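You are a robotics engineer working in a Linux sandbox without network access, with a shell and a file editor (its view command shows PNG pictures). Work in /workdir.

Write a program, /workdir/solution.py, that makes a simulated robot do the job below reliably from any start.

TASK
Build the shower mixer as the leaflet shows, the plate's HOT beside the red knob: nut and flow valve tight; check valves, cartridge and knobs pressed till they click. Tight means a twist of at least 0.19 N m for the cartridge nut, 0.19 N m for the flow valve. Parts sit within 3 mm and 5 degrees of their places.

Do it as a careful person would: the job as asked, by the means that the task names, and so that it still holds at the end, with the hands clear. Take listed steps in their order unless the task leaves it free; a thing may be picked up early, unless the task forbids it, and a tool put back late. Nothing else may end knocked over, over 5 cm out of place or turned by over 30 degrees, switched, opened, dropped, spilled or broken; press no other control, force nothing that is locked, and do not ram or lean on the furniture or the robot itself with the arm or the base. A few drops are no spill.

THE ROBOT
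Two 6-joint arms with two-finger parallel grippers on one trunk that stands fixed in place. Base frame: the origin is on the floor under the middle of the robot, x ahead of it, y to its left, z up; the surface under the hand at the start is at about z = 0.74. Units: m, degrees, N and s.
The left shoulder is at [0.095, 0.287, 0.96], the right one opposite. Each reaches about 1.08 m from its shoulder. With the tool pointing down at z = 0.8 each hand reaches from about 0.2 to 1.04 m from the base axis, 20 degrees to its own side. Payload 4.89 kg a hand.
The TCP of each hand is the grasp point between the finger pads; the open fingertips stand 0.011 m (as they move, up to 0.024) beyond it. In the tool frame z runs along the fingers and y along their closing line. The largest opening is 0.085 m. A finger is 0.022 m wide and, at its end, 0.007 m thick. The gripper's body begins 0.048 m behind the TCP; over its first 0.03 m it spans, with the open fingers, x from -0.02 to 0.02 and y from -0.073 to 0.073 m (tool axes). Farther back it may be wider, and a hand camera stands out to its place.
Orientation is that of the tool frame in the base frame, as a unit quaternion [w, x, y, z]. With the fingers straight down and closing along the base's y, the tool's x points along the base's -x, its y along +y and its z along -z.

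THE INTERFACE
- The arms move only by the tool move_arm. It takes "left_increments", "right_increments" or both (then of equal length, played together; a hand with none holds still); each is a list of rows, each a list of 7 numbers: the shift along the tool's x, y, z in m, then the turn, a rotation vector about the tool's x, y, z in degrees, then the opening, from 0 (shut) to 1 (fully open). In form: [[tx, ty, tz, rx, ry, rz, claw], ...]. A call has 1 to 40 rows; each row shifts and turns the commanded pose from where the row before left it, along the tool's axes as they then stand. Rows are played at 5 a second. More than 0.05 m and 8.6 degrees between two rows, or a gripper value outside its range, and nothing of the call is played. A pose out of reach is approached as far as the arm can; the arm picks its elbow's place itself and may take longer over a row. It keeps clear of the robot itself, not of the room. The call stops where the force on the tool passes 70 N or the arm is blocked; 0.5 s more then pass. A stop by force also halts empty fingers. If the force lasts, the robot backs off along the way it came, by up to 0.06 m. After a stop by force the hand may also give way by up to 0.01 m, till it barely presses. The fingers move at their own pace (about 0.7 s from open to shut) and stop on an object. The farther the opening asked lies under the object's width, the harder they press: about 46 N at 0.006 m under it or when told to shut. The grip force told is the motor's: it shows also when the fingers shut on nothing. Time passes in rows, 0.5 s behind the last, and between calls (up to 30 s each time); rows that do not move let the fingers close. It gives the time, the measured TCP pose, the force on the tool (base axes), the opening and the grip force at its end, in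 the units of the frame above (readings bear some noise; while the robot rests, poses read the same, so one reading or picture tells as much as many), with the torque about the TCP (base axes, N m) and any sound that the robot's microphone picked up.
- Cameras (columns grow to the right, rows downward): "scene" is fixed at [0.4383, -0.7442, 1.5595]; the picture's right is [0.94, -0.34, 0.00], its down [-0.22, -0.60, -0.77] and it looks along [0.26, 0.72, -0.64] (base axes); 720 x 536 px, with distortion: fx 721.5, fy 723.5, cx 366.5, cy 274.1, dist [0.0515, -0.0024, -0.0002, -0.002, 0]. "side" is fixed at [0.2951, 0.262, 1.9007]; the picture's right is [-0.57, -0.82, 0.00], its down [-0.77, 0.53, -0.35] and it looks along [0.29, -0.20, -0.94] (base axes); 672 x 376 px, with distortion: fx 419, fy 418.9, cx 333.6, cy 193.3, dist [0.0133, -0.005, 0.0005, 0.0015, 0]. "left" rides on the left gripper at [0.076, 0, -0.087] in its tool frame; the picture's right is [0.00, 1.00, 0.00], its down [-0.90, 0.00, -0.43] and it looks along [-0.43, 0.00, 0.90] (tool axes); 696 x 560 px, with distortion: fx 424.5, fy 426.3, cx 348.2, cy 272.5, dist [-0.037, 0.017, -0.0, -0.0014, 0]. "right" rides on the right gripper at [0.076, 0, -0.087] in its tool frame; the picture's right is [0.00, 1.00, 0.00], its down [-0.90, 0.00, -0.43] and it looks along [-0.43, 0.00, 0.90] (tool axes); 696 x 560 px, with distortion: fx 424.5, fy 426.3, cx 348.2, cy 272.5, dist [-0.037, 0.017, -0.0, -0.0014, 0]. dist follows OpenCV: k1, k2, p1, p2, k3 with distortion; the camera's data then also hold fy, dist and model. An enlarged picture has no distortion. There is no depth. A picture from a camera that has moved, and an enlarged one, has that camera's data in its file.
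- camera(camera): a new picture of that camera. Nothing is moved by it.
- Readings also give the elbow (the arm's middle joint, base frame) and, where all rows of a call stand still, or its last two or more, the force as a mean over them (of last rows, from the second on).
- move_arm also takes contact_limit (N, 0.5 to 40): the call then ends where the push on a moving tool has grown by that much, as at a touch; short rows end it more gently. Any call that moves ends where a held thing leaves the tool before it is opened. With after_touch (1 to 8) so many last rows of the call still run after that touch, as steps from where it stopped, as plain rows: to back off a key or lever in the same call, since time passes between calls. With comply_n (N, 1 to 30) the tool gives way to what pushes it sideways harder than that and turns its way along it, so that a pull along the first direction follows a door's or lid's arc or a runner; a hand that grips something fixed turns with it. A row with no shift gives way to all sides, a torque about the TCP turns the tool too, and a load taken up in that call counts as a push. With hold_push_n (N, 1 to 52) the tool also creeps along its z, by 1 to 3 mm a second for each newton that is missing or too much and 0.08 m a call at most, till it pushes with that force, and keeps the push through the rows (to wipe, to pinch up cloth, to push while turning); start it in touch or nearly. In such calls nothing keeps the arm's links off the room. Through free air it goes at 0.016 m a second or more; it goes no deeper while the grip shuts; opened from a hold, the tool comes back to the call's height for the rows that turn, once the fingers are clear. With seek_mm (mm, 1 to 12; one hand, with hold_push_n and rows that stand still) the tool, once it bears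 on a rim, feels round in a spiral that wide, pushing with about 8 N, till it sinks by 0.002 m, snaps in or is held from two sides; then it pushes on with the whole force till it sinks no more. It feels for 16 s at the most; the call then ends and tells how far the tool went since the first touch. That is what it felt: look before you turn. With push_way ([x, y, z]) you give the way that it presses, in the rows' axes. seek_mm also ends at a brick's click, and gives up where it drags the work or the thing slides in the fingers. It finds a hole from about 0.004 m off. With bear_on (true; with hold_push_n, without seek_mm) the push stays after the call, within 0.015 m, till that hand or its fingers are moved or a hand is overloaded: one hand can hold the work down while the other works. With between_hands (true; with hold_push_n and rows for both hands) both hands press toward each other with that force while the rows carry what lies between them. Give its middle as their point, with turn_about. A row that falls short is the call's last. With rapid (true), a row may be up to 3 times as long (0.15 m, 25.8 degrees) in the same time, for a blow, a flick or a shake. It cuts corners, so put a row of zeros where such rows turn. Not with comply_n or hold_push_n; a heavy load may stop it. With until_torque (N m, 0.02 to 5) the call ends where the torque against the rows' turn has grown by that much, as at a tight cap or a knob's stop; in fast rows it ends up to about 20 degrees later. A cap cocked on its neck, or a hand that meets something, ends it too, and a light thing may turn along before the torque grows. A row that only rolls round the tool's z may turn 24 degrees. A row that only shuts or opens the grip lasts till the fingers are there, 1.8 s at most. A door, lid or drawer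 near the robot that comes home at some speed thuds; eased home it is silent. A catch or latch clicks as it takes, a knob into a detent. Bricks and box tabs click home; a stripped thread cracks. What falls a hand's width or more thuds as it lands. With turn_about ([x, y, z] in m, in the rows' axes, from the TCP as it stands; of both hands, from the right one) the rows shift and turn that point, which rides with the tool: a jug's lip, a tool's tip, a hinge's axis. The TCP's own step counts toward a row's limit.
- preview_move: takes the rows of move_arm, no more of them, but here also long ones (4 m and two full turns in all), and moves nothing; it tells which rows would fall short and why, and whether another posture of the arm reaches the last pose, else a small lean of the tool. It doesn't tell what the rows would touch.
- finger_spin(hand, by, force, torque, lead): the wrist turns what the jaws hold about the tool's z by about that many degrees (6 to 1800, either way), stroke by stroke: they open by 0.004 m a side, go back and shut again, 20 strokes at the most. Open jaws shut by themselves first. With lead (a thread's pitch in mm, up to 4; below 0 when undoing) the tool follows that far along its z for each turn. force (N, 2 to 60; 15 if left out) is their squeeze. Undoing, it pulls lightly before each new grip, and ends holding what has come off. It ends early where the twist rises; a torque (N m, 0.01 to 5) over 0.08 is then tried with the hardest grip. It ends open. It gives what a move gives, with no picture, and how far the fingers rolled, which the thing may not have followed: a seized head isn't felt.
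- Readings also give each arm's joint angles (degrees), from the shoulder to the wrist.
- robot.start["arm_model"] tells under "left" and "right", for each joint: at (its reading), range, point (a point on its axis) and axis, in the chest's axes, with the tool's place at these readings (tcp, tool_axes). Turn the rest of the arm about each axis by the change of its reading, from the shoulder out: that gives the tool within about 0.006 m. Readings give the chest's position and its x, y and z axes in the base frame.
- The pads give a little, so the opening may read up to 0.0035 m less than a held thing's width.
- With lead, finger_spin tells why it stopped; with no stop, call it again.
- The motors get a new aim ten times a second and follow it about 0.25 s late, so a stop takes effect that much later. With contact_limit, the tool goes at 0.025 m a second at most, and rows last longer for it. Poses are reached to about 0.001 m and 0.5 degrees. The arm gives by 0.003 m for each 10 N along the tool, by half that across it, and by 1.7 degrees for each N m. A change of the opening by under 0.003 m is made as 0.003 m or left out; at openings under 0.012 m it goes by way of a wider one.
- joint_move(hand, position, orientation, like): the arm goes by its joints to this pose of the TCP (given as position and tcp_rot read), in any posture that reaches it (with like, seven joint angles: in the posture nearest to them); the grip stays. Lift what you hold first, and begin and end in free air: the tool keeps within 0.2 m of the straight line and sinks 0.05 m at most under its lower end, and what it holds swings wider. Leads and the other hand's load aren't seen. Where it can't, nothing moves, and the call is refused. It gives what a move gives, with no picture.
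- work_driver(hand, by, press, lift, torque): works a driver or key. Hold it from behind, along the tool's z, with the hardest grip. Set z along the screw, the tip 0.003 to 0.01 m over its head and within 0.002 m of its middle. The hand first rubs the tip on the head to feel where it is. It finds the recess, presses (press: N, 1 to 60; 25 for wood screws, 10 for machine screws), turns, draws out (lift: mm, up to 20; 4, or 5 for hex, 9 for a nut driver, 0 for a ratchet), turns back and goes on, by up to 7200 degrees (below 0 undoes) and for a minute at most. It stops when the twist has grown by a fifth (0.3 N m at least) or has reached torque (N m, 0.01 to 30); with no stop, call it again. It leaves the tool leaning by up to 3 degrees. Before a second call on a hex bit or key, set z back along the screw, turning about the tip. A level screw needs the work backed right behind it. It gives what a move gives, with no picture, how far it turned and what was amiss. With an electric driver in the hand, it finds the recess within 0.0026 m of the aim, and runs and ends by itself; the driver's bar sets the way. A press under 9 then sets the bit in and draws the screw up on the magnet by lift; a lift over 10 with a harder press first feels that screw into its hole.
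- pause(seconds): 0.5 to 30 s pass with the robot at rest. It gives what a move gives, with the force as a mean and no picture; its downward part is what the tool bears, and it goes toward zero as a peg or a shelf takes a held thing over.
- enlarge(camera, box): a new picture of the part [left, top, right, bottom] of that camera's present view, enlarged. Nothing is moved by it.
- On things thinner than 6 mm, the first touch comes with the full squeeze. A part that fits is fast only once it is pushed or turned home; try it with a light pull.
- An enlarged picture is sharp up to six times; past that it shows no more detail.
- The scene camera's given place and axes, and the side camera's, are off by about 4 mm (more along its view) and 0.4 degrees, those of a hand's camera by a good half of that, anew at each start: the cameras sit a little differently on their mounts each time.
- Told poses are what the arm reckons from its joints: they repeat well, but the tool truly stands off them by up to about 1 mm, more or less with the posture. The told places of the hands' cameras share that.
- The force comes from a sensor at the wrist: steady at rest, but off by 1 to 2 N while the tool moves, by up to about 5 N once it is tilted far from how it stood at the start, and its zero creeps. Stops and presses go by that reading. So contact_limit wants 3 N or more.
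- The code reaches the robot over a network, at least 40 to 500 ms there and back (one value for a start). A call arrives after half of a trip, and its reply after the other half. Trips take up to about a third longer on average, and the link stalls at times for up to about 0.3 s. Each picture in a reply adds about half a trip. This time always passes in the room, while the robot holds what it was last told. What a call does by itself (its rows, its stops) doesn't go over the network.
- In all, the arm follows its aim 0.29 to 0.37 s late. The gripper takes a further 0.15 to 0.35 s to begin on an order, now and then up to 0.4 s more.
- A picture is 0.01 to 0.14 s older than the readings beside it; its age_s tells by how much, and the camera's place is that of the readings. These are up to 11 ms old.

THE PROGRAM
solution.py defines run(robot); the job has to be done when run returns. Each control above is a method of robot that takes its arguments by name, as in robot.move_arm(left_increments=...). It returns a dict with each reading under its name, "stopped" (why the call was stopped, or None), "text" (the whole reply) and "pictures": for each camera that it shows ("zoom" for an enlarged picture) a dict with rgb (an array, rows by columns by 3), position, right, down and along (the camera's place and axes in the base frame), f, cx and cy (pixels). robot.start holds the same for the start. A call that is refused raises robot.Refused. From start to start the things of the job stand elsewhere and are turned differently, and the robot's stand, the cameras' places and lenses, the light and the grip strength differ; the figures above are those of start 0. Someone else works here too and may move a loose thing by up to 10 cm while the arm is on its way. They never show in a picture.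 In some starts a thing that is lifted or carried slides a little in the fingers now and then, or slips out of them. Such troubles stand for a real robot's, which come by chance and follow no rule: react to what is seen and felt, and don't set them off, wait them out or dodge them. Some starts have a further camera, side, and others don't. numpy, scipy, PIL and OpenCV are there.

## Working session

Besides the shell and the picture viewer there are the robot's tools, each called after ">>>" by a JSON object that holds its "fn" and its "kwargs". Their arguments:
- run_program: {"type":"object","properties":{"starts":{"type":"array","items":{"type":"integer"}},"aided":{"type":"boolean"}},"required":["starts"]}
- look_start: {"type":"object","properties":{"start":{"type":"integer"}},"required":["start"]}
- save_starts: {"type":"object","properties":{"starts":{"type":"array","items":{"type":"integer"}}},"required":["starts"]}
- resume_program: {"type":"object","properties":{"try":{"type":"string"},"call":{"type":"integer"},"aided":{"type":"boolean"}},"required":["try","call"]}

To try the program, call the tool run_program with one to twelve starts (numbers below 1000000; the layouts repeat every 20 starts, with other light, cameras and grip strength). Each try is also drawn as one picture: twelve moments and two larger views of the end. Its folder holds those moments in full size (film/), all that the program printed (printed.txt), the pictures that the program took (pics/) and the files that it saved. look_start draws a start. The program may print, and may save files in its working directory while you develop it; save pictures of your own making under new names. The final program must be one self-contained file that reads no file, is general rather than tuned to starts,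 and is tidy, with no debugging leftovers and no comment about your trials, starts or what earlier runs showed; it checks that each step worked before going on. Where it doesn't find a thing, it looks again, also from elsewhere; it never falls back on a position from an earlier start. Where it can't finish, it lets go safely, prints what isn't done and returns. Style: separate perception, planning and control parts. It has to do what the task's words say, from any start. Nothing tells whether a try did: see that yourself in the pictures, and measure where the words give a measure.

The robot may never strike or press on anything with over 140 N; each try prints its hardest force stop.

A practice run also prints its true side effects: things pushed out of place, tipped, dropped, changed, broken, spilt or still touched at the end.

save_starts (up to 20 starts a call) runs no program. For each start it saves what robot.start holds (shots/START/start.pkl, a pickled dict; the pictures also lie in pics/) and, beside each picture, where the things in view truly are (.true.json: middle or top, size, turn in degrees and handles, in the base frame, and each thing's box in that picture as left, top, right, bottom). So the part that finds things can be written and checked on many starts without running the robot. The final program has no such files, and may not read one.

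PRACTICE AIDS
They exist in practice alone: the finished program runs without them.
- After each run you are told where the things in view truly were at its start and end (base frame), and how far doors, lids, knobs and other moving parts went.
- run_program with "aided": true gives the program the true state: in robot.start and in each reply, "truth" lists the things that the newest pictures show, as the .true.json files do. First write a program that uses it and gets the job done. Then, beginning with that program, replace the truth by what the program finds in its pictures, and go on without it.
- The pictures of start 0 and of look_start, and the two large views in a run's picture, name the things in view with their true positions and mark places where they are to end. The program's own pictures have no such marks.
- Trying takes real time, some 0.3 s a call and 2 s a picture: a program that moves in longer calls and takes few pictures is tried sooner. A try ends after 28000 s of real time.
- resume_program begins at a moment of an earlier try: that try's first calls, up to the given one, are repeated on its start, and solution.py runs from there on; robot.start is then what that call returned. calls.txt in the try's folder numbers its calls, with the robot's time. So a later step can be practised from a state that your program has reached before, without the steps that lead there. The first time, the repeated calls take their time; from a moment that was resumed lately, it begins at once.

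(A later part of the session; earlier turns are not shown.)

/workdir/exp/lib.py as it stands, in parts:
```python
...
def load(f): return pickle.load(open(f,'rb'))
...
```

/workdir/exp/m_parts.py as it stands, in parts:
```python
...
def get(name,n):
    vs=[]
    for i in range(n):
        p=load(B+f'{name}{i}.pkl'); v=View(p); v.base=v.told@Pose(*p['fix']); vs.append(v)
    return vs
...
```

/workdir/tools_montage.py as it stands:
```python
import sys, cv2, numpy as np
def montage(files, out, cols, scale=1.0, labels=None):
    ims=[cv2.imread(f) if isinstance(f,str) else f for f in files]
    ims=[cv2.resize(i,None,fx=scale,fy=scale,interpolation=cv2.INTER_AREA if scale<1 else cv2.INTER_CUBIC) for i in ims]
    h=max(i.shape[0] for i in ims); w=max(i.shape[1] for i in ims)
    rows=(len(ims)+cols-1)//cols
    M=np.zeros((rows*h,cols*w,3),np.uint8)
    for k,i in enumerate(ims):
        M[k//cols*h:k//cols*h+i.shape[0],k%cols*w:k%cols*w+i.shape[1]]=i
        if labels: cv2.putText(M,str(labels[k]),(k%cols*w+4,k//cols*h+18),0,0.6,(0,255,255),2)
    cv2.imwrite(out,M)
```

```bash
cd /workdir && cat src/c_vision.py exp/base1.py exp/base2.py exp/e4.py show.sh
```

```text
# ======================================================================================
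# Perception: pictures and the fitting of shapes to their edges
# ======================================================================================


class View:
    """One picture with its camera, corrected by the camera's calibrated mounting error."""

    def __init__(self, picture, correction=Pose(), occluders=()):
        self.rgb = np.asarray(picture["rgb"])
        axes = np.array([picture["right"], picture["down"], picture["along"]], float).T
        self.told = Pose(picture["position"], orthonormal(axes))
        self.pose = self.told @ correction
        self.focal = np.array([picture["f"], picture.get("fy", picture["f"])], float)
        self.centre = np.array([picture["cx"], picture["cy"]], float)
        self.dist = np.array(picture.get("dist", np.zeros(5)), float)
        self.size = np.array(self.rgb.shape[1::-1])
        self.occluders = list(occluders)
        self.smooth = cv2.GaussianBlur(self.rgb.astype(np.float32), (0, 0), 0.8)

    def project(self, points, pose=None):
        q = (pose or self.pose).local(points)
        x, y = np.moveaxis(q[..., :2] / np.maximum(q[..., 2:], 1e-3), -1, 0)
        k1, k2, p1, p2, k3 = self.dist
        r2 = np.minimum(x * x + y * y, 2.0)
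        k = 1 + r2 * (k1 + r2 * (k2 + r2 * k3))
        bent = [x * k + 2 * p1 * x * y + p2 * (r2 + 2 * x * x),
                y * k + p1 * (r2 + 2 * y * y) + 2 * p2 * x * y]
        return np.stack(bent, -1) * self.focal + self.centre

    def rays(self, pixels):
        plain = (np.asarray(pixels, float).reshape(-1, 1, 2) - self.centre) / self.focal
        xy = cv2.undistortPoints(plain, np.eye(3), self.dist)[:, 0]
        return np.c_[xy, np.ones(len(xy))] @ self.pose.R.T

    def on_level(self, pixels, z):
        """Where the rays through the pixels meet the level plane at height z."""
        rays = self.rays(pixels)
        return self.pose.p + rays * (z - self.pose.p[2]) / np.minimum(rays[:, 2:], -1e-3)

    def pixels_per_metre(self, point):
        return self.focal[0] / max(self.pose.local(point)[2], 0.02)

    def sees(self, points, margin=3):
        uv = self.project(points)
        seen = ((uv >= margin) & (uv < self.size - margin)).all(-1)
        for pose, half in self.occluders:
            seen &= ~box_hides(pose.local(points), pose.local(self.pose.p), -half, half)
        return seen


def box_hides(points, eye, low, high):
    """Whether the sight lines from the points to the eye pass through an axis-aligned box."""
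    way = eye - points
    way = np.where(np.abs(way) < 1e-9, 1e-9, way)
    a, b = (low - points) / way, (high - points) / way
    enter, leave = np.minimum(a, b).max(-1), np.maximum(a, b).min(-1)
    return (enter < leave) & (leave > 0) & (enter < 1)


class EdgeSamples:
    """Points on the edges of a posed shape that a view should show, and how they move with the pose."""

    def __init__(self, view, shape, pose, freedoms, others=()):
        points, tangents = shape.edges(pose.local(view.pose.p))
        points, tangents = pose.apply(points), tangents @ pose.R.T
        seen = view.sees(points)
        for other, other_pose in others:
            seen &= ~other.hides(other_pose.local(points), other_pose.local(view.pose.p))
        points, tangents = points[seen], tangents[seen]
        self.count = len(points)
        self.uv = view.project(points)
        self.along = unit(view.project(points + 1e-4 * tangents) - self.uv)
        self.across = np.c_[self.along[:, 1], -self.along[:, 0]]
        arms = points - pose.apply(shape.middle)
        moved = [view.project(points + 0.01 * (f[:3] + np.cross(f[3:], arms))) for f in freedoms]
        self.flow = (np.stack(moved, -1) - self.uv[..., None]) / 0.01
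        self.jacobian = np.einsum("nd,ndk->nk", self.across, self.flow)


def edge_maps(view, scale, low, high, directions=12):
    """For a shrunk crop of the picture, how clearly each pixel is an edge across each direction."""
    crop = view.rgb[low[1]:high[1], low[0]:high[0]].astype(np.float32)
    size = np.maximum(np.round((high - low) * scale).astype(int), 4)
    small = cv2.GaussianBlur(cv2.resize(crop, tuple(size), interpolation=cv2.INTER_AREA), (0, 0), 0.6)
    gx = cv2.Scharr(small, cv2.CV_32F, 1, 0, scale=1 / 32)
    gy = cv2.Scharr(small, cv2.CV_32F, 0, 1, scale=1 / 32)
    xx, xy, yy = ((a * b).sum(-1)[..., None] for a, b in ((gx, gx), (gx, gy), (gy, gy)))
    angles = np.arange(directions, dtype=np.float32) * np.float32(np.pi / directions)
    c, s = np.cos(angles), np.sin(angles)
    slope = np.sqrt(np.maximum(xx * c * c + 2 * xy * c * s + yy * s * s, 0))
    clear = np.maximum(slope - np.roll(slope, directions // 2, -1), 0) / (slope + 12)
    return cv2.GaussianBlur(clear, (0, 0), 0.6), size / (high - low)


def search_edges(view, samples, spread, offset, random):
    """Cross-entropy search for the pose step that lays most samples on edges, within about spread px."""
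    pick = random.permutation(samples.count)[:350]
    uv, flow, across = samples.uv[pick], samples.flow[pick], samples.across[pick]
    low = np.clip(uv.min(0) - 3 * spread, 0, view.size - 8).astype(int)
    high = np.clip(uv.max(0) + 3 * spread, low + 8, view.size).astype(int)
    maps, scale = edge_maps(view, min(1.0, 2.5 / spread), low, high)
    bins = np.round(np.arctan2(across[:, 1], across[:, 0]) / np.pi * maps.shape[2]).astype(int) % maps.shape[2]
    free = flow.shape[2]
    cov = np.linalg.inv(samples.jacobian.T @ samples.jacobian / samples.count / spread ** 2 + np.eye(free))
    mean = np.zeros(free)
    for tries in (250 * free, 300, 300, 300):
        steps = random.multivariate_normal(mean, cov, tries)
        steps[0] = mean
        at = ((uv + np.tensordot(steps, flow, (1, 2)) - low + 0.5) * scale).astype(int)
        columns, rows = np.clip(at[..., 0], 0, maps.shape[1] - 1), np.clip(at[..., 1], 0, maps.shape[0] - 1)
        score = maps[rows, columns, bins].mean(1) - 0.003 * ((offset + steps) ** 2).sum(1)
        best = steps[np.argsort(-score)[:16]]
        mean = best[0]
        cov = 0.8 * (best - mean).T @ (best - mean) / len(best) + 0.08 * cov
    return mean


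def nearest_edges(view, samples, spread):
    """Distance (px) from each sample to the clearest edge near it, and that edge's clearness."""
    reach = np.ceil(2.5 * spread) + 2
    s = np.arange(-reach, reach + 0.1, 0.5)
    colours = 0
    for aside in (-1.5, 0.0, 1.5):
        at = samples.uv[:, None] + samples.across[:, None] * s[:, None] + aside * samples.along[:, None]
        colours += cv2.remap(view.smooth, at.astype(np.float32), None, cv2.INTER_CUBIC,
                             borderMode=cv2.BORDER_REPLICATE) / 3
    slope = np.linalg.norm(colours[:, 2:] - colours[:, :-2], axis=-1)
    before, at, after, s = slope[:, :-2], slope[:, 1:-1], slope[:, 2:], s[2:-2]
    clear = np.where((at >= before) & (at > after), at ** 2 / (at ** 2 + 50), 0)
    row, k = np.arange(len(at)), (clear * np.exp(-0.5 * (s / spread) ** 2)).argmax(1)
    bend = np.minimum(before[row, k] - 2 * at[row, k] + after[row, k], -1e-6)
    return s[k] + np.clip(0.25 * (before[row, k] - after[row, k]) / bend, -0.5, 0.5), clear[row, k]


def fit_shape(view, shape, pose, freedoms, others=()):
    """Move a shape along its freedoms (twists of the size of their uncertainty) onto the picture's edges.

    Returns the pose and the share of the shape's edges that the picture confirms.
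    """
    freedoms = np.array(freedoms, float)
    random = np.random.default_rng(0)
    offset = np.zeros(len(freedoms))
    samples = EdgeSamples(view, shape, pose, freedoms, others)
    if samples.count < 25:
        return pose, 0.0
    fine = max(1.0, 0.12 * MM * view.pixels_per_metre(pose.apply(shape.middle)))
    spread = np.sqrt((samples.jacobian ** 2).sum(1).mean())
    coarse = spread / 2.0 ** np.arange(8)
    stages = [(True, s) for s in coarse[coarse > 1.3 * fine]] + [(False, k * fine) for k in (2, 1.4, 1, 1)]
    for searching, spread in stages:
        if searching:
            step = search_edges(view, samples, spread, offset, random)
        else:
            gaps, clear = nearest_edges(view, samples, spread)
            step = np.zeros(len(freedoms))
            for _ in range(5):
                weight = clear / (1 + ((gaps - samples.jacobian @ step) / (0.8 * spread)) ** 2) ** 2
                weighted = samples.jacobian.T * weight
                prior = 2 * fine ** 2
                step = np.linalg.solve(weighted @ samples.jacobian + prior * np.eye(len(step)),
                                       weighted @ gaps - prior * offset)
        offset += step
        pose = pose.twisted(step @ freedoms, pose.apply(shape.middle))
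        samples = EdgeSamples(view, shape, pose, freedoms, others)
        if samples.count < 25:
            return pose, 0.0
    gaps, clear = nearest_edges(view, samples, fine)
    return pose, float(np.mean(clear * np.exp(-0.5 * (gaps / fine) ** 2)))


def shifts(size, *directions):
    return [np.r_[size * unit(d), 0, 0, 0] for d in directions]


def turns(degrees, *axes):
    return [np.r_[0, 0, 0, np.radians(degrees) * unit(a)] for a in axes]

import pickle, time
from scipy.optimize import least_squares
np.set_printoptions(precision=2,suppress=True,linewidth=200)
CAMERA_AT=np.array([0.076,0,-0.087]); CAMERA_WAY=unit([-0.43,0,0.9028])
def look_pose(target,dist,yaw,pitch):
    R=turn(EZ,yaw)@turn(EY,25.47-pitch)@TOOL_DOWN
    return Pose(np.array(target)-dist*(R@CAMERA_WAY)-R@CAMERA_AT,R)
def down(p,yaw=0,tilt=0): return Pose(p,turn(EZ,yaw)@turn(EY,-tilt)@TOOL_DOWN)
class XArm:
    def __init__(s,robot,side,shared):
        s.r=robot;s.side=side;s.sh=shared;s.claw=min(1,s.sh['last'][side+'_width']/0.085);s.fix=Pose()
        if s.sh['last'][side+'_finger_force']>5: s.claw=0.
    def get(s,k): return s.sh['last'][s.side+'_'+k]
    @property
    def pose(s):
        q=s.get('tcp_rot'); return Pose(s.get('position'),Rotation.from_quat(list(q[1:])+[q[0]]).as_matrix())
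    def rows(s,wps,step=0.045,ang=8.):
        a=s.pose;rows=[]
        for b in wps:
            rv=rotvec(a.R.T@b.R); n=max(1,int(np.ceil(max(np.linalg.norm(b.p-a.p)/step,np.degrees(np.linalg.norm(rv))/ang))))
            R=a.R;d=(b.p-a.p)/n
            for i in range(n):
                rows.append([float(v) for v in [*(R.T@d),*np.degrees(rv/n),s.claw]]); R=R@Rotation.from_rotvec(rv/n).as_matrix()
            a=b
        return rows
    def log(s,tag,r,t0,full=False):
        s.sh['last']=r
        extra=[l for l in r['text'].split('\n') if not l.startswith(('time','left_','right_','chest','left joints','right joints'))]
        print(f"{tag} {s.side} t={r['time']:.1f} real={time.time()-t0:.1f} p={np.array(s.get('position'))*1e3} F={s.get('wrist_force')} T={s.get('torque')} w={s.get('width')*1e3:.1f} g={s.get('finger_force')} stop={r['stopped']} {extra}")
        return r
    def play(s,rows,tag='play',**kw):
        for i in range(0,len(rows),40):
            t=time.time(); r=s.log(tag,s.r.move_arm(**{s.side+'_increments':rows[i:i+40]},**kw),t)
            if r['stopped']: break
        return r
    def go(s,*wps,step=0.045,ang=8.,tag='go',**kw): return s.play(s.rows(wps,step,ang),tag,**kw)
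    def still(s,n,tag='still',**kw): return s.play([[0,0,0,0,0,0,float(s.claw)]]*n,tag,**kw)
    def grip(s,w): s.claw=float(np.clip(w/0.085,0,1)); return s.still(1,'grip')
    def call(s,name,**kw): t=time.time(); return s.log(name,getattr(s.r,name)(**kw),t)
    def shot(s,name=None,target=None,size=None,box=None):
        if target is not None:
            T=s.pose; st=s.sh['cam'][s.side]
            v=View(st); cam=T@s.sh['mount'][s.side]@s.fix; uv=v.project(np.array(target),cam)
            w=max(58,size/2*v.focal[0]/cam.local(np.array(target))[2]/.805); w=min(w,340);h=w*.805
            cx=np.clip(uv[0],w,696-w);cy=np.clip(uv[1],h,560-h); box=[int(cx-w),int(cy-h),int(cx+w),int(cy+h)]
        r=s.r.enlarge(camera=s.side,box=box) if box else s.r.camera(camera=s.side)
        pic=r['pictures']['zoom' if box else s.side]
        if name:
            pic['tool']=(s.pose.p,s.pose.R);pic['width']=s.get('width');pic['fix']=(s.fix.p,s.fix.R)
            pickle.dump(pic,open(name+'.pkl','wb')); cv2.imwrite(name+'.png',pic['rgb'][:,:,::-1])
        return View(pic,s.fix)
    def calibrate(s,guess,plan):
        views=[];fits=[];yaw0=bearing(guess.R[:,0])
        for k,(yaw,pitch,d) in enumerate(plan):
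            s.go(look_pose(guess.apply(BODY.middle),d,yaw0+yaw,pitch)); s.still(1)
            v=s.shot(f'cal_{s.side}{k}',guess.apply(BODY.middle),0.19)
            p,q=fit_shape(v,BODY,guess,shifts(.004,EX,EY,EZ)+turns(2,EZ)+turns(.5,EX,EY)); print('   fit',p.p*1e3,q); views.append(v);fits.append(p)
        K=np.array([[0,48,70],[0,-48,70],[17,0,50],[-17,0,50],[49,95,18],[-49,95,18],[49,-95,18],[-49,-95,18]])*MM
        def res(x):
            fix=Pose().twisted(x[:6],np.zeros(3)); b=Pose(x[6:9],turn(EZ,x[9]))
            return np.concatenate([(v.project(b.apply(K),v.told@fix)-v.project(p.apply(K))).ravel()/v.pixels_per_metre(b.p)/MM for v,p in zip(views,fits)]+[x[:3]/.01,x[3:6]/.02])
        r=least_squares(res,np.r_[np.zeros(6),guess.p,yaw0],x_scale='jac');x=r.x
        print('CAL',s.side,x[:3]*1e3,np.degrees(x[3:6]),x[6:9]*1e3,x[9],r.fun.std())
        s.fix=Pose().twisted(x[:6],np.zeros(3)); s.body=Pose(x[6:9],turn(EZ,x[9]))
def arms(robot):
    sh={'last':robot.start}; A={h:XArm(robot,h,sh) for h in('left','right')}
    sh['cam']={h:(robot.start['pictures'][h] if h in robot.start.get('pictures',{}) else robot.camera(camera=h)['pictures'][h]) for h in A}
    sh['mount']={h:A[h].pose.inverse()@View(sh['cam'][h]).told for h in A}
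    return A['left'],A['right']
def tip(w): return np.interp(w,[0,.014,.030,.045,.056,.07,.085],[.0243,.0246,.0236,.0219,.0199,.0163,.0112])
def finger_boxes(T,w):
    out=[]
    for s in(-1,1):
        out.append((T@Pose([0,s*(w/2+.0068),tip(w)-.019]),np.array([.0118,.0073,.0198])))
        out.append((T@Pose([0,s*(w/2+.02),tip(w)-.06]),np.array([.02,.024,.024])))
    return out
def setup0(robot):
    L,R=arms(robot)
    R.fix=Pose().twisted(np.r_[np.array([3.73,-0.45,2.66])*MM,np.radians([0.17,-0.16,-0.08])],np.zeros(3)); R.body=Pose(np.array([696.05,122.56,740.7])*MM,turn(EZ,7.685))
    L.fix=Pose().twisted(np.r_[np.array([-3.87,-1.57,-1.74])*MM,np.radians([0.21,-0.06,-0.37])],np.zeros(3)); L.body=Pose(np.array([695.4,122.86,740.02])*MM,turn(EZ,8.01))
    return L,R
def snap(A,name,target,size):
    v=A.shot(name,target,size); v.occluders=finger_boxes(A.pose,A.get('width')+(.001 if A.get('finger_force')>5 else 0)); return v
def dbg(name,v,items):
    im=v.rgb[:,:,::-1].copy()
    for shape,pose in items:
        s=EdgeSamples(v,shape,pose,shifts(1e-3,EX))
        if s.count==0: continue
        fine=max(1.0,0.12*MM*v.pixels_per_metre(pose.apply(shape.middle))); g,c=nearest_edges(v,s,fine)
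        for p,rr,ww in zip(s.uv,g,c): cv2.circle(im,tuple(np.round(p*8).astype(int)),9,(0,255,0) if abs(rr)<fine and ww>.3 else (255,0,255),-1,cv2.LINE_AA,3)
    cv2.imwrite(name+'_fit.png',im)
def lying(shape,mid,yaw,tilt=90): return Pose(mid,turn(EZ,yaw)@turn(EY,tilt))@Pose(-shape.middle)
def see(A,name,shape,pose,free,size,others=()):
    v=snap(A,name,pose.apply(shape.middle),size); p,q=fit_shape(v,shape,pose,free,others); dbg(name,v,[(shape,p)])
    print('  SEE',name,'mid',p.apply(shape.middle)*1e3,'axis',p.axis*57.3,'yaw %.1f'%bearing(p.R[:,0]),'moved',(p.apply(shape.middle)-pose.apply(shape.middle))*1e3,'q %.2f'%q); return p
def exact(A,T,tol=.0003):
    for k in range(4):
        A.go(T,tag='exact')
        if np.linalg.norm(A.pose.p-T.p)<tol: break
def held(A,name,shape,rel,size,hexa=False):
    T=A.pose; p=T@rel
    p=see(A,name,shape,p,shifts(.0015,*T.R.T)+turns(3,p.R[:,0],p.R[:,1])+(turns(5,p.axis) if hexa else []),size)
    rel=T.inverse()@p; print('  HELD foot',rel.p*1e3,'axis',rel.axis*57.3); return rel
def stand(A,name,shape,pose,width,h,lift,spot,yaw2,size,hexa=False):
    yaw=bearing(pose.axis)
    def plan(pose):
        T=down([0,0,0],bearing(pose.axis),-50); c=pose.apply([0,0,h]); c[2]=.74+lift
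        return Pose(c-T.R@np.array([-.011,0,tip(width)]),T.R)
    G=plan(pose); A.claw=(width+.014)/.085
    pre=G.shifted(-.07*G.axis)
    A.go(down([pre.p[0],pre.p[1],.95],yaw/2),down(pre.p+[0,0,.05],yaw,-50),pre); A.still(1)
    pose=see(A,name+'_lie',shape,pose,shifts(.003,EX,EY)+turns(5,EZ)+(turns(5,pose.axis) if hexa else []),size)
    G=plan(pose); exact(A,G.shifted(-.02*G.axis),.0005); A.go(G,step=.004,contact_limit=4); A.grip(0); A.still(2)
    rel=A.pose.inverse()@pose
    A.go(G.shifted(.03*EZ)); rel=held(A,name+'_h1',shape,rel,size,hexa)
    tilt=angle_between(pose.axis,EZ)-50
    A.go(down(G.p+.09*EZ,yaw,-50),down([*spot,.86],yaw2,tilt)); rel=held(A,name+'_h2',shape,rel,size,hexa)
    P=A.pose@rel; T=A.pose.turned(shortest_turn(P.axis,EZ),P.p); T=T.shifted(np.array([*spot,.74])-(T@rel).p)
    A.go(T.shifted(.008*EZ)); A.go(T.shifted(-.003*EZ),step=.0015,contact_limit=3,tag='setdown'); print('  foot',(A.pose@rel).p*1e3)
    P=A.pose@rel
    A.grip(width+.014); A.go(A.pose.shifted(-.06*A.pose.axis+.01*EZ))
    return Pose([*P.p[:2],.74],shortest_turn(P.axis,EZ)@P.R)
def take(A,name,shape,pose,width,h,yaw,size,hexa=False):
    def plan(pose): return down(pose.p+EZ*(h+tip(width)),yaw)
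    G=plan(pose); A.claw=min(1,(width+.016)/.085); pre=G.shifted(.075*EZ)
    A.go(Pose([*A.pose.p[:2],max(A.pose.p[2],pre.p[2],.88)],A.pose.R),down([*pre.p[:2],max(pre.p[2],.88)],yaw),pre); A.still(1)
    pose=see(A,name+'_st',shape,pose,shifts(.003,EX,EY)+(turns(15,EZ) if hexa else []),size)
    if hexa: yaw+=(bearing(pose.R[:,0])-yaw+30)%60-30
    G=plan(pose); A.go(G.shifted(.02*EZ),step=.004,contact_limit=4); A.go(G,step=.004,contact_limit=4); A.grip(0); A.still(2)
    rel=A.pose.inverse()@pose; print('  expect foot',rel.p*1e3)
    A.go(G.shifted(.03*EZ)); return held(A,name+'_h3',shape,rel,size,hexa)
def hover(A,name,shape,rel,xy,z,size,hexa=False,yaw=0,others=()):
    T=down([0,0,0],bearing(A.body.R[:,0])+yaw)
    def aim(body,rel,dz):
        P=T@rel; U=T.turned(shortest_turn(P.axis,EZ),P.p); return U.shifted(body.apply(np.array([*xy,z+dz])*MM)-(U@rel).p)
    H=aim(A.body,rel,8); top=max(H.p[2],.74+.085+rel.p[2],.74+.02+z*MM+rel.p[2])
    A.go(Pose([*A.pose.p[:2],top],A.pose.R),Pose([*H.p[:2],top],H.R),H); A.still(1)
    rel=held(A,name+'_h4',shape,rel,size,hexa)
    body=see(A,name+'_body',BODY,A.body,shifts(.001,EX,EY,EZ)+turns(.3,EZ),.2,[(shape,A.pose@rel)]+list(others))
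    exact(A,aim(body,rel,2)); print('  foot in body',body.local((A.pose@rel).p)*1e3)
    return rel,body
def depth(A,rel,body): print('  FOOT',body.local((A.pose@rel).p)*1e3)
def run(robot):
    L,R=setup0(robot)
    L.go(down([0.40,0.62,1.08]))
    p=stand(R,'blue',CHECK_VALVE,lying(CHECK_VALVE,[.652,-.1456,.7467],124),.0134,.0158,.0009,[.55,-.2],30,.04)
    rel=take(R,'blue',CHECK_VALVE,p,.0134,.012,8,.04)
    rel,body=hover(R,'blue',CHECK_VALVE,rel,(-17,0),50,.04)
    R.go(R.pose.shifted(-.014*EZ),step=.001,contact_limit=4,tag='insert'); depth(R,rel,body); R.call('pause',seconds=.5)
    for f in (8,15,25,35,45):
        r=R.still(8,hold_push_n=f,tag=f'push{f}'); depth(R,rel,body)
        if 'click' in r['text']: print(r['text']); break
    held(R,'blue_h5',CHECK_VALVE,rel,.04)
    R.grip(.024); R.go(R.pose.shifted(.06*EZ)); R.still(1)
    see(R,'blue_done',CHECK_VALVE,body@Pose([-.017,0,.04]),shifts(.003,EZ),.06,[(BODY,body)])
#!/bin/bash
# show.sh RUN : compact log
sed 's/real=[0-9.]* //; s/stop=None//; s/\[\]//; s/the commanded pose now[^"]*//g; s/stop=stopped in row/stop@/; s/\["stopped in row[^"]*"\]//; s/the force on the tool changed by as much as was asked/touch/g' runs/$1*/printed.txt | cut -c1-${2:-330}
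```

```bash
cd /workdir && ./show.sh 005 260; ls runs/005_start0
```

```text
go left t=2.2 p=[ 399.5  619.8 1079.5] F=[-0.1, -0.5, 0.2] T=[0.08, -0.01, 0.01] w=85.3 g=0.0  
go right t=7.1 p=[613.6 -87.8 810.4] F=[-0.9, 3.5, -1.3] T=[-0.42, -0.16, -0.11] w=27.5 g=0.1  
still right t=8.2 p=[613.6 -88.  810.3] F=[-1.1, 3.7, -0.9] T=[-0.4, -0.15, -0.11] w=27.5 g=0.0  
  SEE blue_lie mid [ 652.19 -145.86  746.7 ] axis [-32.16  47.42   0.  ] yaw 124.1 moved [ 0.19 -0.26  0.  ] q 0.82
exact right t=10.0 p=[ 634.6 -120.1  778.4] F=[-0.9, 3.6, -0.6] T=[-0.38, -0.12, -0.13] w=27.5 g=0.0  
go right t=12.1 p=[ 643.4 -132.   764.4] F=[-1.7, 3.3, -0.9] T=[-0.36, -0.21, -0.03] w=27.5 g=0.0  
grip right t=13.8 p=[ 643.4 -132.   764.4] F=[-1.6, 3.5, -1.3] T=[-0.42, -0.23, -0.06] w=13.9 g=45.8  
still right t=15.1 p=[ 643.4 -132.   764.4] F=[-1.6, 3.0, -1.1] T=[-0.36, -0.22, -0.03] w=13.9 g=46.3  
go right t=16.1 p=[ 642.9 -133.1  795.2] F=[-0.6, 3.1, -1.3] T=[-0.39, -0.12, -0.14] w=13.9 g=44.8  
  SEE blue_h1 mid [ 651.85 -146.33  777.87] axis [-32.07  47.49   0.11] yaw 169.9 moved [0.17 0.6  0.4 ] q 0.73
  HELD foot [ 4.42  0.15 32.19] axis [-36.83  -0.34 -43.9 ]
go right t=21.1 p=[ 549.8 -199.5  860.6] F=[0.5, 2.0, -1.8] T=[-0.12, -0.07, -0.12] w=13.9 g=45.3  
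  SEE blue_h2 mid [ 564.48 -190.65  844.26] axis [-0.12 -0.21 57.3 ] yaw 29.7 moved [-0.35  0.28 -0.32] q 0.79
  HELD foot [ 4.71  0.59 32.36] axis [-36.64  -0.46 -44.05]
go right t=22.8 p=[ 535.2 -208.5  775.5] F=[-0.2, 1.8, -2.2] T=[-0.09, -0.18, -0.14] w=13.9 g=45.5  
setdown right t=25.1 p=[ 535.2 -208.5  768.3] F=[0.7, 2.0, -1.1] T=[-0.09, -0.1, -0.11] w=13.9 g=45.7 stop@ 8 (right hand): touch; "stopped in row 8 (right hand): touch; "]
  foot [ 549.86 -199.67  740.42]
grip right t=26.6 p=[ 535.1 -208.5  768.2] F=[0.5, 1.6, -1.4] T=[-0.09, -0.03, -0.09] w=27.2 g=0.0  
go right t=27.9 p=[ 501.4 -227.2  824.3] F=[0.2, 2.3, -2.2] T=[-0.14, -0.13, -0.17] w=27.2 g=0.0  
go right t=30.6 p=[ 550.6 -200.   851. ] F=[-0.3, 0.1, 0.8] T=[0.0, -0.04, 0.03] w=29.9 g=0.0  
still right t=31.6 p=[ 550.7 -200.1  850.9] F=[-0.3, 0.2, 0.9] T=[-0.03, -0.03, 0.03] w=29.9 g=0.1  
  SEE blue_st mid [ 550.31 -199.47  751.5 ] axis [-0.  -0.  57.3] yaw 29.8 moved [0.45 0.2  0.  ] q 0.83
go right t=35.8 p=[ 550.4 -198.8  796.8] F=[0.2, 0.7, 0.8] T=[-0.11, 0.03, 0.01] w=29.9 g=0.1  
go right t=37.9 p=[ 550.3 -198.9  776.2] F=[0.0, 0.3, 0.9] T=[-0.04, 0.02, 0.02] w=29.9 g=0.1  
grip right t=39.6 p=[ 550.3 -198.9  776.2] F=[0.0, 0.3, 1.2] T=[-0.04, 0.02, 0.02] w=13.9 g=46.0  
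still right t=40.9 p=[ 550.3 -198.9  776.2] F=[0.0, 0.2, 1.1] T=[-0.03, 0.01, 0.01] w=13.9 g=45.7  
  expect foot [-0.08 -0.58 36.2 ]
go right t=41.9 p=[ 549.8 -199.9  806.2] F=[0.2, 1.0, 0.2] T=[-0.15, 0.03, -0.01] w=13.9 g=45.7  
  SEE blue_h3 mid [ 549.98 -199.83  781.88] axis [-0.39  0.2  57.3 ] yaw 30.3 moved [0.01 0.78 0.37] q 0.75
  HELD foot [-0.21  0.22 35.82] axis [  0.27  -0.1  -57.3 ]
go right t=45.5 p=[679.8 120.3 836.5] F=[0.3, 0.3, 1.2] T=[-0.04, 0.03, 0.01] w=13.9 g=45.5  
still right t=46.6 p=[680.5 120.3 835.9] F=[0.2, -0.1, 1.0] T=[0.02, 0.03, 0.01] w=13.9 g=46.3  
  SEE blue_h4 mid [680.29 120.41 811.68] axis [-0.02 -0.21 57.3 ] yaw 29.2 moved [-0.29 -0.2   0.1 ] q 0.79
  HELD foot [ 0.13  0.03 35.72] axis [  0.15   0.03 -57.3 ]
  SEE blue_body mid [696.08 122.42 785.47] axis [ 0.   0.  57.3] yaw 7.7 moved [ 0.03 -0.14 -0.23] q 0.83
exact right t=48.6 p=[679.3 119.5 828.8] F=[-0.5, 0.7, 0.3] T=[-0.11, -0.07, 0.01] w=13.9 g=45.8  
exact right t=49.7 p=[679.5 120.4 827.6] F=[-0.6, 0.1, 0.3] T=[-0.02, -0.09, 0.01] w=13.9 g=46.0  
exact right t=50.8 p=[679.6 120.5 828.8] F=[-0.3, 0.0, 0.7] T=[0.0, -0.05, 0.02] w=13.9 g=45.7  
exact right t=51.8 p=[679.2 119.4 827.7] F=[0.2, 0.4, 0.6] T=[-0.04, 0.02, 0.01] w=13.9 g=46.2  
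  foot in body [-17.41  -0.84  51.51]
insert right t=55.7 p=[679.5 119.9 817.5] F=[0.4, 0.1, 1.7] T=[-0.02, 0.06, 0.01] w=13.9 g=45.4 stop@ 15 (right hand): touch; "stopped in row 15 (right hand): touch; "]
  FOOT [-17.11  -0.31  41.31]
pause right t=57.0 p=[679.5 119.9 817.6] F=[0.3, 0.1, 1.2] T=[-0.03, 0.04, 0.02] w=13.9 g=46.3  
push8 right t=59.5 p=[679.8 120.3 817.4] F=[-0.4, 0.1, 7.9] T=[-0.04, 0.03, 0.01] w=13.9 g=45.8  
  FOOT [-16.69   0.04  41.21]
push15 right t=61.9 p=[679.4 120.  816.6] F=[-3.3, -2.3, 16.0] T=[-0.09, 0.14, 0.02] w=13.9 g=45.2  ['heard: snap']
  FOOT [-17.13  -0.21  40.41]
push25 right t=64.4 p=[679.4 119.9 816.5] F=[-4.4, -1.5, 23.0] T=[-0.07, 0.07, 0.0] w=13.9 g=46.0  
  FOOT [-17.06  -0.24  40.31]
push35 right t=66.9 p=[679.9 119.9 814.4] F=[-7.4, -3.2, 33.9] T=[-0.27, 0.09, 0.06] w=13.9 g=45.2  
  FOOT [-16.5   -0.31  38.21]
push45 right t=69.4 p=[679.9 119.9 814.4] F=[-9.7, -5.2, 43.5] T=[-0.12, 0.26, 0.01] w=13.9 g=45.7  
  FOOT [-16.43  -0.31  38.21]
  SEE blue_h5 mid [681.78 120.55 789.7 ] axis [-2.14 -0.03 57.26] yaw 29.4 moved [ 1.99  0.63 -0.48] q 0.68
  HELD foot [-2.3   0.35 36.19] axis [  2.01   0.24 -57.26]
grip right t=72.2 p=[679.8 119.9 814.4] F=[-0.3, 0.1, 0.4] T=[-0.02, -0.04, 0.02] w=24.5 g=0.1  
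go right t=73.4 p=[679.4 119.2 851.4] F=[0.1, 0.1, 0.5] T=[-0.04, 0.01, 0.0] w=24.5 g=0.2  
still right t=74.5 p=[679.5 119.2 851.5] F=[0.2, 0.8, 1.0] T=[-0.11, 0.03, 0.0] w=24.5 g=0.0  
  SEE blue_done mid [679.23 120.15 791.98] axis [ 0.   0.  57.3] yaw 7.7 moved [0.   0.   0.01] q 0.38
blue_body.pkl
blue_body.png
blue_body_fit.png
blue_done.pkl
blue_done.png
blue_done_fit.png
blue_h1.pkl
blue_h1.png
blue_h1_fit.png
blue_h2.pkl
blue_h2.png
blue_h2_fit.png
blue_h3.pkl
blue_h3.png
blue_h3_fit.png
blue_h4.pkl
blue_h4.png
blue_h4_fit.png
blue_h5.pkl
blue_h5.png
blue_h5_fit.png
blue_lie.pkl
blue_lie.png
blue_lie_fit.png
blue_st.pkl
blue_st.png
blue_st_fit.png
calls.txt
film
film.png
pics
printed.txt
solution.py
```

View /workdir/start0/pics/000_scene.png

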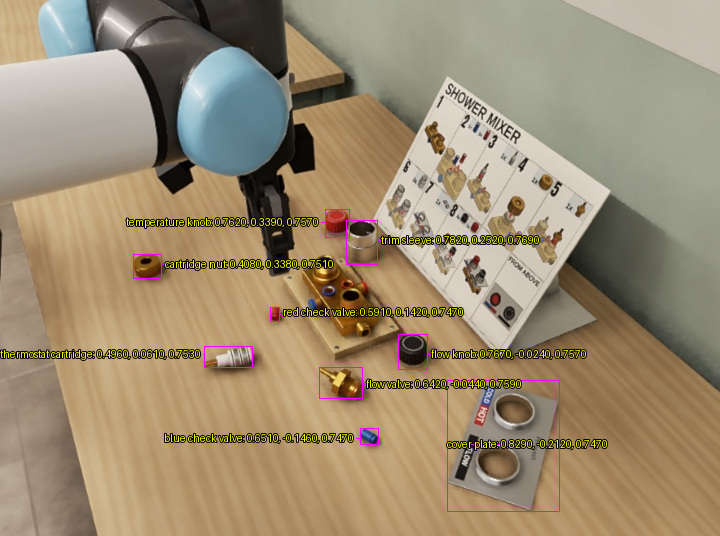

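```bash
cd /workdir && python3 -c "
import json,glob
seen={}
for f in glob.glob('shots/0/**/*.true.json',recursive=True):
    d=json.load(open(f))
    L=d if isinstance(d,list) else d.get('things',d)
    for t in L: seen[(t['name'],str(t.get('middle',t.get('top'))))]=t
for k,t in seen.items(): print({a:b for a,b in t.items() if a!='box'})
"; cat runs/005_start0/calls.txt | tail -5; cat exp/lib.py; sed -n 1,60p exp/m_parts.py
```

```text
{'name': 'trim sleeve', 'centre': [0.657, 0.442, 0.769], 'size': [0.056, 0.056, 0.058], 'yaw': -180.0, 'tilt': 0, 'foot_top_z': [0.74, 0.798]}
{'name': 'cover plate', 'centre': [0.829, -0.212, 0.747], 'size': [0.19, 0.11, 0.014], 'yaw': -132.0, 'tilt': 0, 'foot_top_z': [0.74, 0.754]}
{'name': 'red check valve', 'centre': [0.591, 0.142, 0.747], 'size': [0.014, 0.014, 0.023], 'yaw': -107.0, 'tilt': 90, 'foot_top_z': [0.74, 0.754]}
{'name': 'blue check valve', 'centre': [0.651, -0.146, 0.747], 'size': [0.014, 0.014, 0.023], 'yaw': -56.0, 'tilt': 90, 'foot_top_z': [0.74, 0.754]}
{'name': 'thermostat cartridge', 'centre': [0.496, 0.061, 0.753], 'size': [0.026, 0.026, 0.072], 'yaw': 178.0, 'tilt': 90, 'foot_top_z': [0.74, 0.766]}
{'name': 'cartridge nut', 'centre': [0.408, 0.338, 0.751], 'size': [0.045, 0.045, 0.022], 'yaw': 2.0, 'tilt': 0, 'foot_top_z': [0.74, 0.762]}
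{'name': 'flow valve', 'centre': [0.642, -0.044, 0.759], 'size': [0.04, 0.035, 0.066], 'yaw': -140.0, 'tilt': 80, 'foot_top_z': [0.736, 0.782]}
{'name': 'temperature knob', 'centre': [0.762, 0.339, 0.757], 'size': [0.044, 0.044, 0.034], 'yaw': 78.0, 'tilt': 0, 'foot_top_z': [0.74, 0.774]}
{'name': 'flow knob', 'centre': [0.767, -0.024, 0.757], 'size': [0.044, 0.044, 0.034], 'yaw': 172.0, 'tilt': 0, 'foot_top_z': [0.74, 0.774]}
41 69.6 s enlarge
42 72.2 s move_arm
43 73.4 s move_arm
44 74.5 s move_arm
45 74.7 s enlarge
import sys,glob,pickle,time; sys.path.insert(0,'/workdir')
from tools_montage import montage
for _f in sorted(glob.glob('/workdir/src/*.py')): exec(compile(open(_f).read(),_f,'exec'))
def load(f): return pickle.load(open(f,'rb'))
def overlay(view,items,scale=1,crop=None):
    im=cv2.resize(view.rgb[:,:,::-1],None,fx=scale,fy=scale,interpolation=cv2.INTER_CUBIC)
    for shape,pose in items:
        s=EdgeSamples(view,shape,pose,shifts(1e-3,EX))
        if s.count==0: continue
        fine=max(1.0, 0.12 * MM * view.pixels_per_metre(pose.apply(shape.middle)))
        g,c=nearest_edges(view,s,fine)
        for p,rr,ww in zip(s.uv,g,c):
            cv2.circle(im,tuple(np.round((p+.5)*scale*8-4).astype(int)),9,(0,255,0) if abs(rr)<fine and ww>.3 else (255,0,255),-1,cv2.LINE_AA,3)
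    return im
np.set_printoptions(precision=2,suppress=True,linewidth=200)
from fit0 import *
import sys
B='/workdir/runs/004_start0/'
def get(name,n):
    vs=[]
    for i in range(n):
        p=load(B+f'{name}{i}.pkl'); v=View(p); v.base=v.told@Pose(*p['fix']); vs.append(v)
    return vs
def run(name,n,spec,x,stages,hex=False):
    vs=get(name,n)
    for i in range(1,n):
        for k in 'xy': x[f'v{i}{k}']=0.
    def fn(i):
        def f(x):
            R=turn(EZ,x['yaw'])@turn(EY,x['tilt'])@turn(EZ,x.get('roll',0))
            return spec(type('o',(),x)),Pose(np.array([x['X'],x['Y'],x['Z']])*MM,R)@Pose([0,0,-x['mid']*MM]),vs[i].base@Pose([x.get(f'v{i}'+k,0)*MM for k in 'xyz'])
        return f
    items=[(v,fn(i)) for i,v in enumerate(vs)]
    vv=[f'v{i}{k}' for i in range(1,n) for k in 'xy']
    print('==',name)
    for k,(free,sigs) in enumerate(stages):
        x=solve(items,x,[f for f in free.split() if f!='vv']+(vv if 'vv' in free else []),sigs,k==len(stages)-1)
    return [draw(v,1) for v in vs]
def lathe(poly,circles,walls): return dict(lathes=[(0,0,poly)],circles=[(n,0,0,r,h) for n,r,h in circles],walls=[(n,0,0,r,a,b) for n,r,a,b in walls])
ims=[]
def blue(g): return lathe([(0,0),(g.rb,0),(g.r,g.cb),(g.r,g.ht),(g.rt,g.H),(0,g.H)],
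   [('bot',g.rb,0),('cb',g.r,g.cb),('o1',g.ro,g.o1),('o2',g.ro,g.o2),('ht',g.r,g.ht),('top',g.rt,g.H),('white',g.rw,g.H+.1),('dot',g.rd,g.H+.1)],[('w',g.r,g.o2+1,g.ht),('w0',g.r,g.cb,g.o1)])
ims+=run('blue',3,blue,dict(X=651,Y=-146,Z=747.3,yaw=-146+180-90+180,tilt=90,mid=11.3,r=6.6,rb=5.4,cb=1.2,ro=6.8,o1=4.2,o2=5.8,ht=21.3,rt=5.7,H=22.3,rw=4.2,rd=1.5)|{'yaw':124},
   [('X Y Z yaw',[12,10,6,4,3]),('X Y Z yaw r o1 o2 H ht cb vv',[3,3,2]),('X Y Z yaw r o1 o2 H ht cb rb rt ro rw rd vv',[2,2,1.5,1.5])])
def cart(g):
    C=[('bot',g.rb,0),('cb',g.r,g.cb),('sh',g.r,g.hs),('n0',g.rn,g.hs+.6),('n1',g.rn,g.hn),('n2',g.rn2,g.hn+1),('top',g.rt,g.H),('st',4.9,g.hst)]
    for k,o in enumerate((g.oa,g.ob,g.oc)): C+=[(f'o{k}',g.ro,o-g.ow),(f'o{k}',g.ro,o+g.ow)]
    C+=[('b',g.r,b) for b in (g.b1,g.b2,g.b3,g.b4)]
    return lathe([(0,0),(g.rb,0),(g.r,g.cb),(g.r,g.hs),(g.r-.6,g.hs+.6),(g.rn,g.hs+.6),(g.rn,g.hn),(g.rn2,g.hn+1),(g.rs,g.hn+1),(g.rs,g.H-1),(g.rt,g.H),(0,g.H)],C,
      [('w',g.r,g.b1,g.b2),('w',g.r,g.b3,g.b4),('wn',g.rn,g.hs+1,g.hn),('ws',g.rs,g.hn+1.5,g.hn+5),('wp',g.rp,g.hn+7,g.H-2)])
ims+=run('cart',3,cart,dict(X=496,Y=61,Z=753.6,yaw=178,tilt=90,mid=36,r=13.05,rb=11.8,cb=1.3,hs=33.3,rn=9,hn=51,rn2=8,rt=3.5,H=72,hst=70.8,oa=4,ob=16.4,oc=28.9,ow=.8,ro=13.2,b1=6.5,b2=14,b3=19,b4=26.3,rs=4.4,rp=4.9),
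   [('X Y Z yaw',[8,6,4,3]),('X Y Z yaw vv oa ob oc b1 b2 b3 b4 hs hn H',[3,3,2]),('X Y Z yaw tilt vv oa ob oc b1 b2 b3 b4 hs hn H r rn rs rp ow ro rb cb rn2 rt',[2,1.5,1.5])])
montage(ims,'/workdir/tmp/m1.png',3,0.95); ims=[]
def flow(g):
    S=lathe([(0,0),(g.rb,0),(g.r,g.cb),(g.r,g.t0),(g.rth,g.t0),(g.rth,g.h0),(g.rh*.866,g.h0),(g.rh*.866,g.h1),(g.rn,g.h1),(g.rn,g.hn),(g.rn2,g.hn+1),(g.rs,g.hn+1),(g.rs,g.H-1),(g.rt,g.H),(0,g.H)],
      [('bot',g.rb,0),('cb',g.r,g.cb),('o1',g.ro,g.o1),('o2',g.ro,g.o2),('n0',g.rn,g.h1),('n1',g.rn,g.hn),('n2',g.rn2,g.hn+1),('top',g.rt,g.H),('s0',g.rs,g.hn+1)],
      [('w',g.r,g.o2,g.t0),('wt',g.rth,g.t0,g.h0),('wn',g.rn,g.h1,g.hn),('ws',g.rs,g.hn+1.5,g.hn+5),('wp',g.rp,g.hn+7,g.H-2)])
    c=[g.rh*heading(60*k) for k in range(7)]; S['lines']=[]
    for k in range(6): S['lines']+=[('hx0',c[k]+g.h0*EZ,c[k+1]+g.h0*EZ),('hx1',c[k]+g.h1*EZ,c[k+1]+g.h1*EZ),('hxv',c[k]+g.h0*EZ,c[k]+g.h1*EZ)]
    return S
ims+=run('flow',4,flow,dict(X=642,Y=-44,Z=759.6,yaw=130,tilt=80,roll=0,mid=33,r=12,rb=10.8,cb=1.2,t0=10,rth=12.8,h0=22,h1=33.5,rh=19.6,rn=9,hn=44.5,rn2=8,rs=4.4,rp=4.9,rt=3.5,H=66,ro=12.2,o1=2.6,o2=4.4),
   [('X Y Z yaw tilt',[8,6,4]),('X Y Z yaw tilt roll',[8,6,4,3]),('X Y Z yaw tilt roll vv h0 h1 rh hn H o1 o2',[4,3,3,2]),('X Y Z yaw tilt roll vv h0 h1 rh hn H o1 o2 r rth rn rs rp ro rb cb rn2 rt',[2,1.5,1.5])])
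def plate(g):
    S=dict(lathes=[],circles=[],walls=[],lines=[],boxes=[((-g.a,-g.b,0),(g.a,g.b,g.t))])
    for s in(-1,1):
        y=s*g.by
        S['lathes']+=[(g.ox,y,[(g.ri,g.t),(g.ri,g.H-.5),(g.ri+.5,g.H),(g.ro-1,g.H),(g.ro,g.hc),(g.ro,g.t)])]
        S['circles']+=[('in',g.ox,y,g.ri,g.H-.3),('out',g.ox,y,g.ro,g.hc),('base',g.ox,y,g.ro,g.t),('top',g.ox,y,g.rt,g.H)]
        S['lines']+=[('ea',(s*g.a,-g.b,g.t),(s*g.a,g.b,g.t)),('eb',(-g.a,s*g.b,g.t),(g.a,s*g.b,g.t))]
        for xx in (g.l0,g.l1): S['lines']+=[('lx',(xx,s*g.m0,g.t),(xx,s*g.m1,g.t))]
        for yy in (g.m0,g.m1): S['lines']+=[('ly',(g.l0,s*yy,g.t),(g.l1,s*yy,g.t))]
    return S
ims+=run('plate',2,plate,dict(X=829,Y=-212,Z=740.6,yaw=-42,tilt=0,mid=0,a=55,b=95,t=3,by=48,ox=0,ri=26,ro=29.5,rt=28.5,H=14,hc=13,l0=-49,l1=-35,m0=10,m1=86),
   [('X Y yaw',[6,4,3]),('X Y yaw l0 l1 m0 m1 ox',[6,4,3]),('X Y Z yaw vv a b l0 l1 m0 m1 ox by ri ro rt hc H',[2,2,1.5,1])])
montage(ims,'/workdir/tmp/m2.png',3,0.95); ims=[]
```

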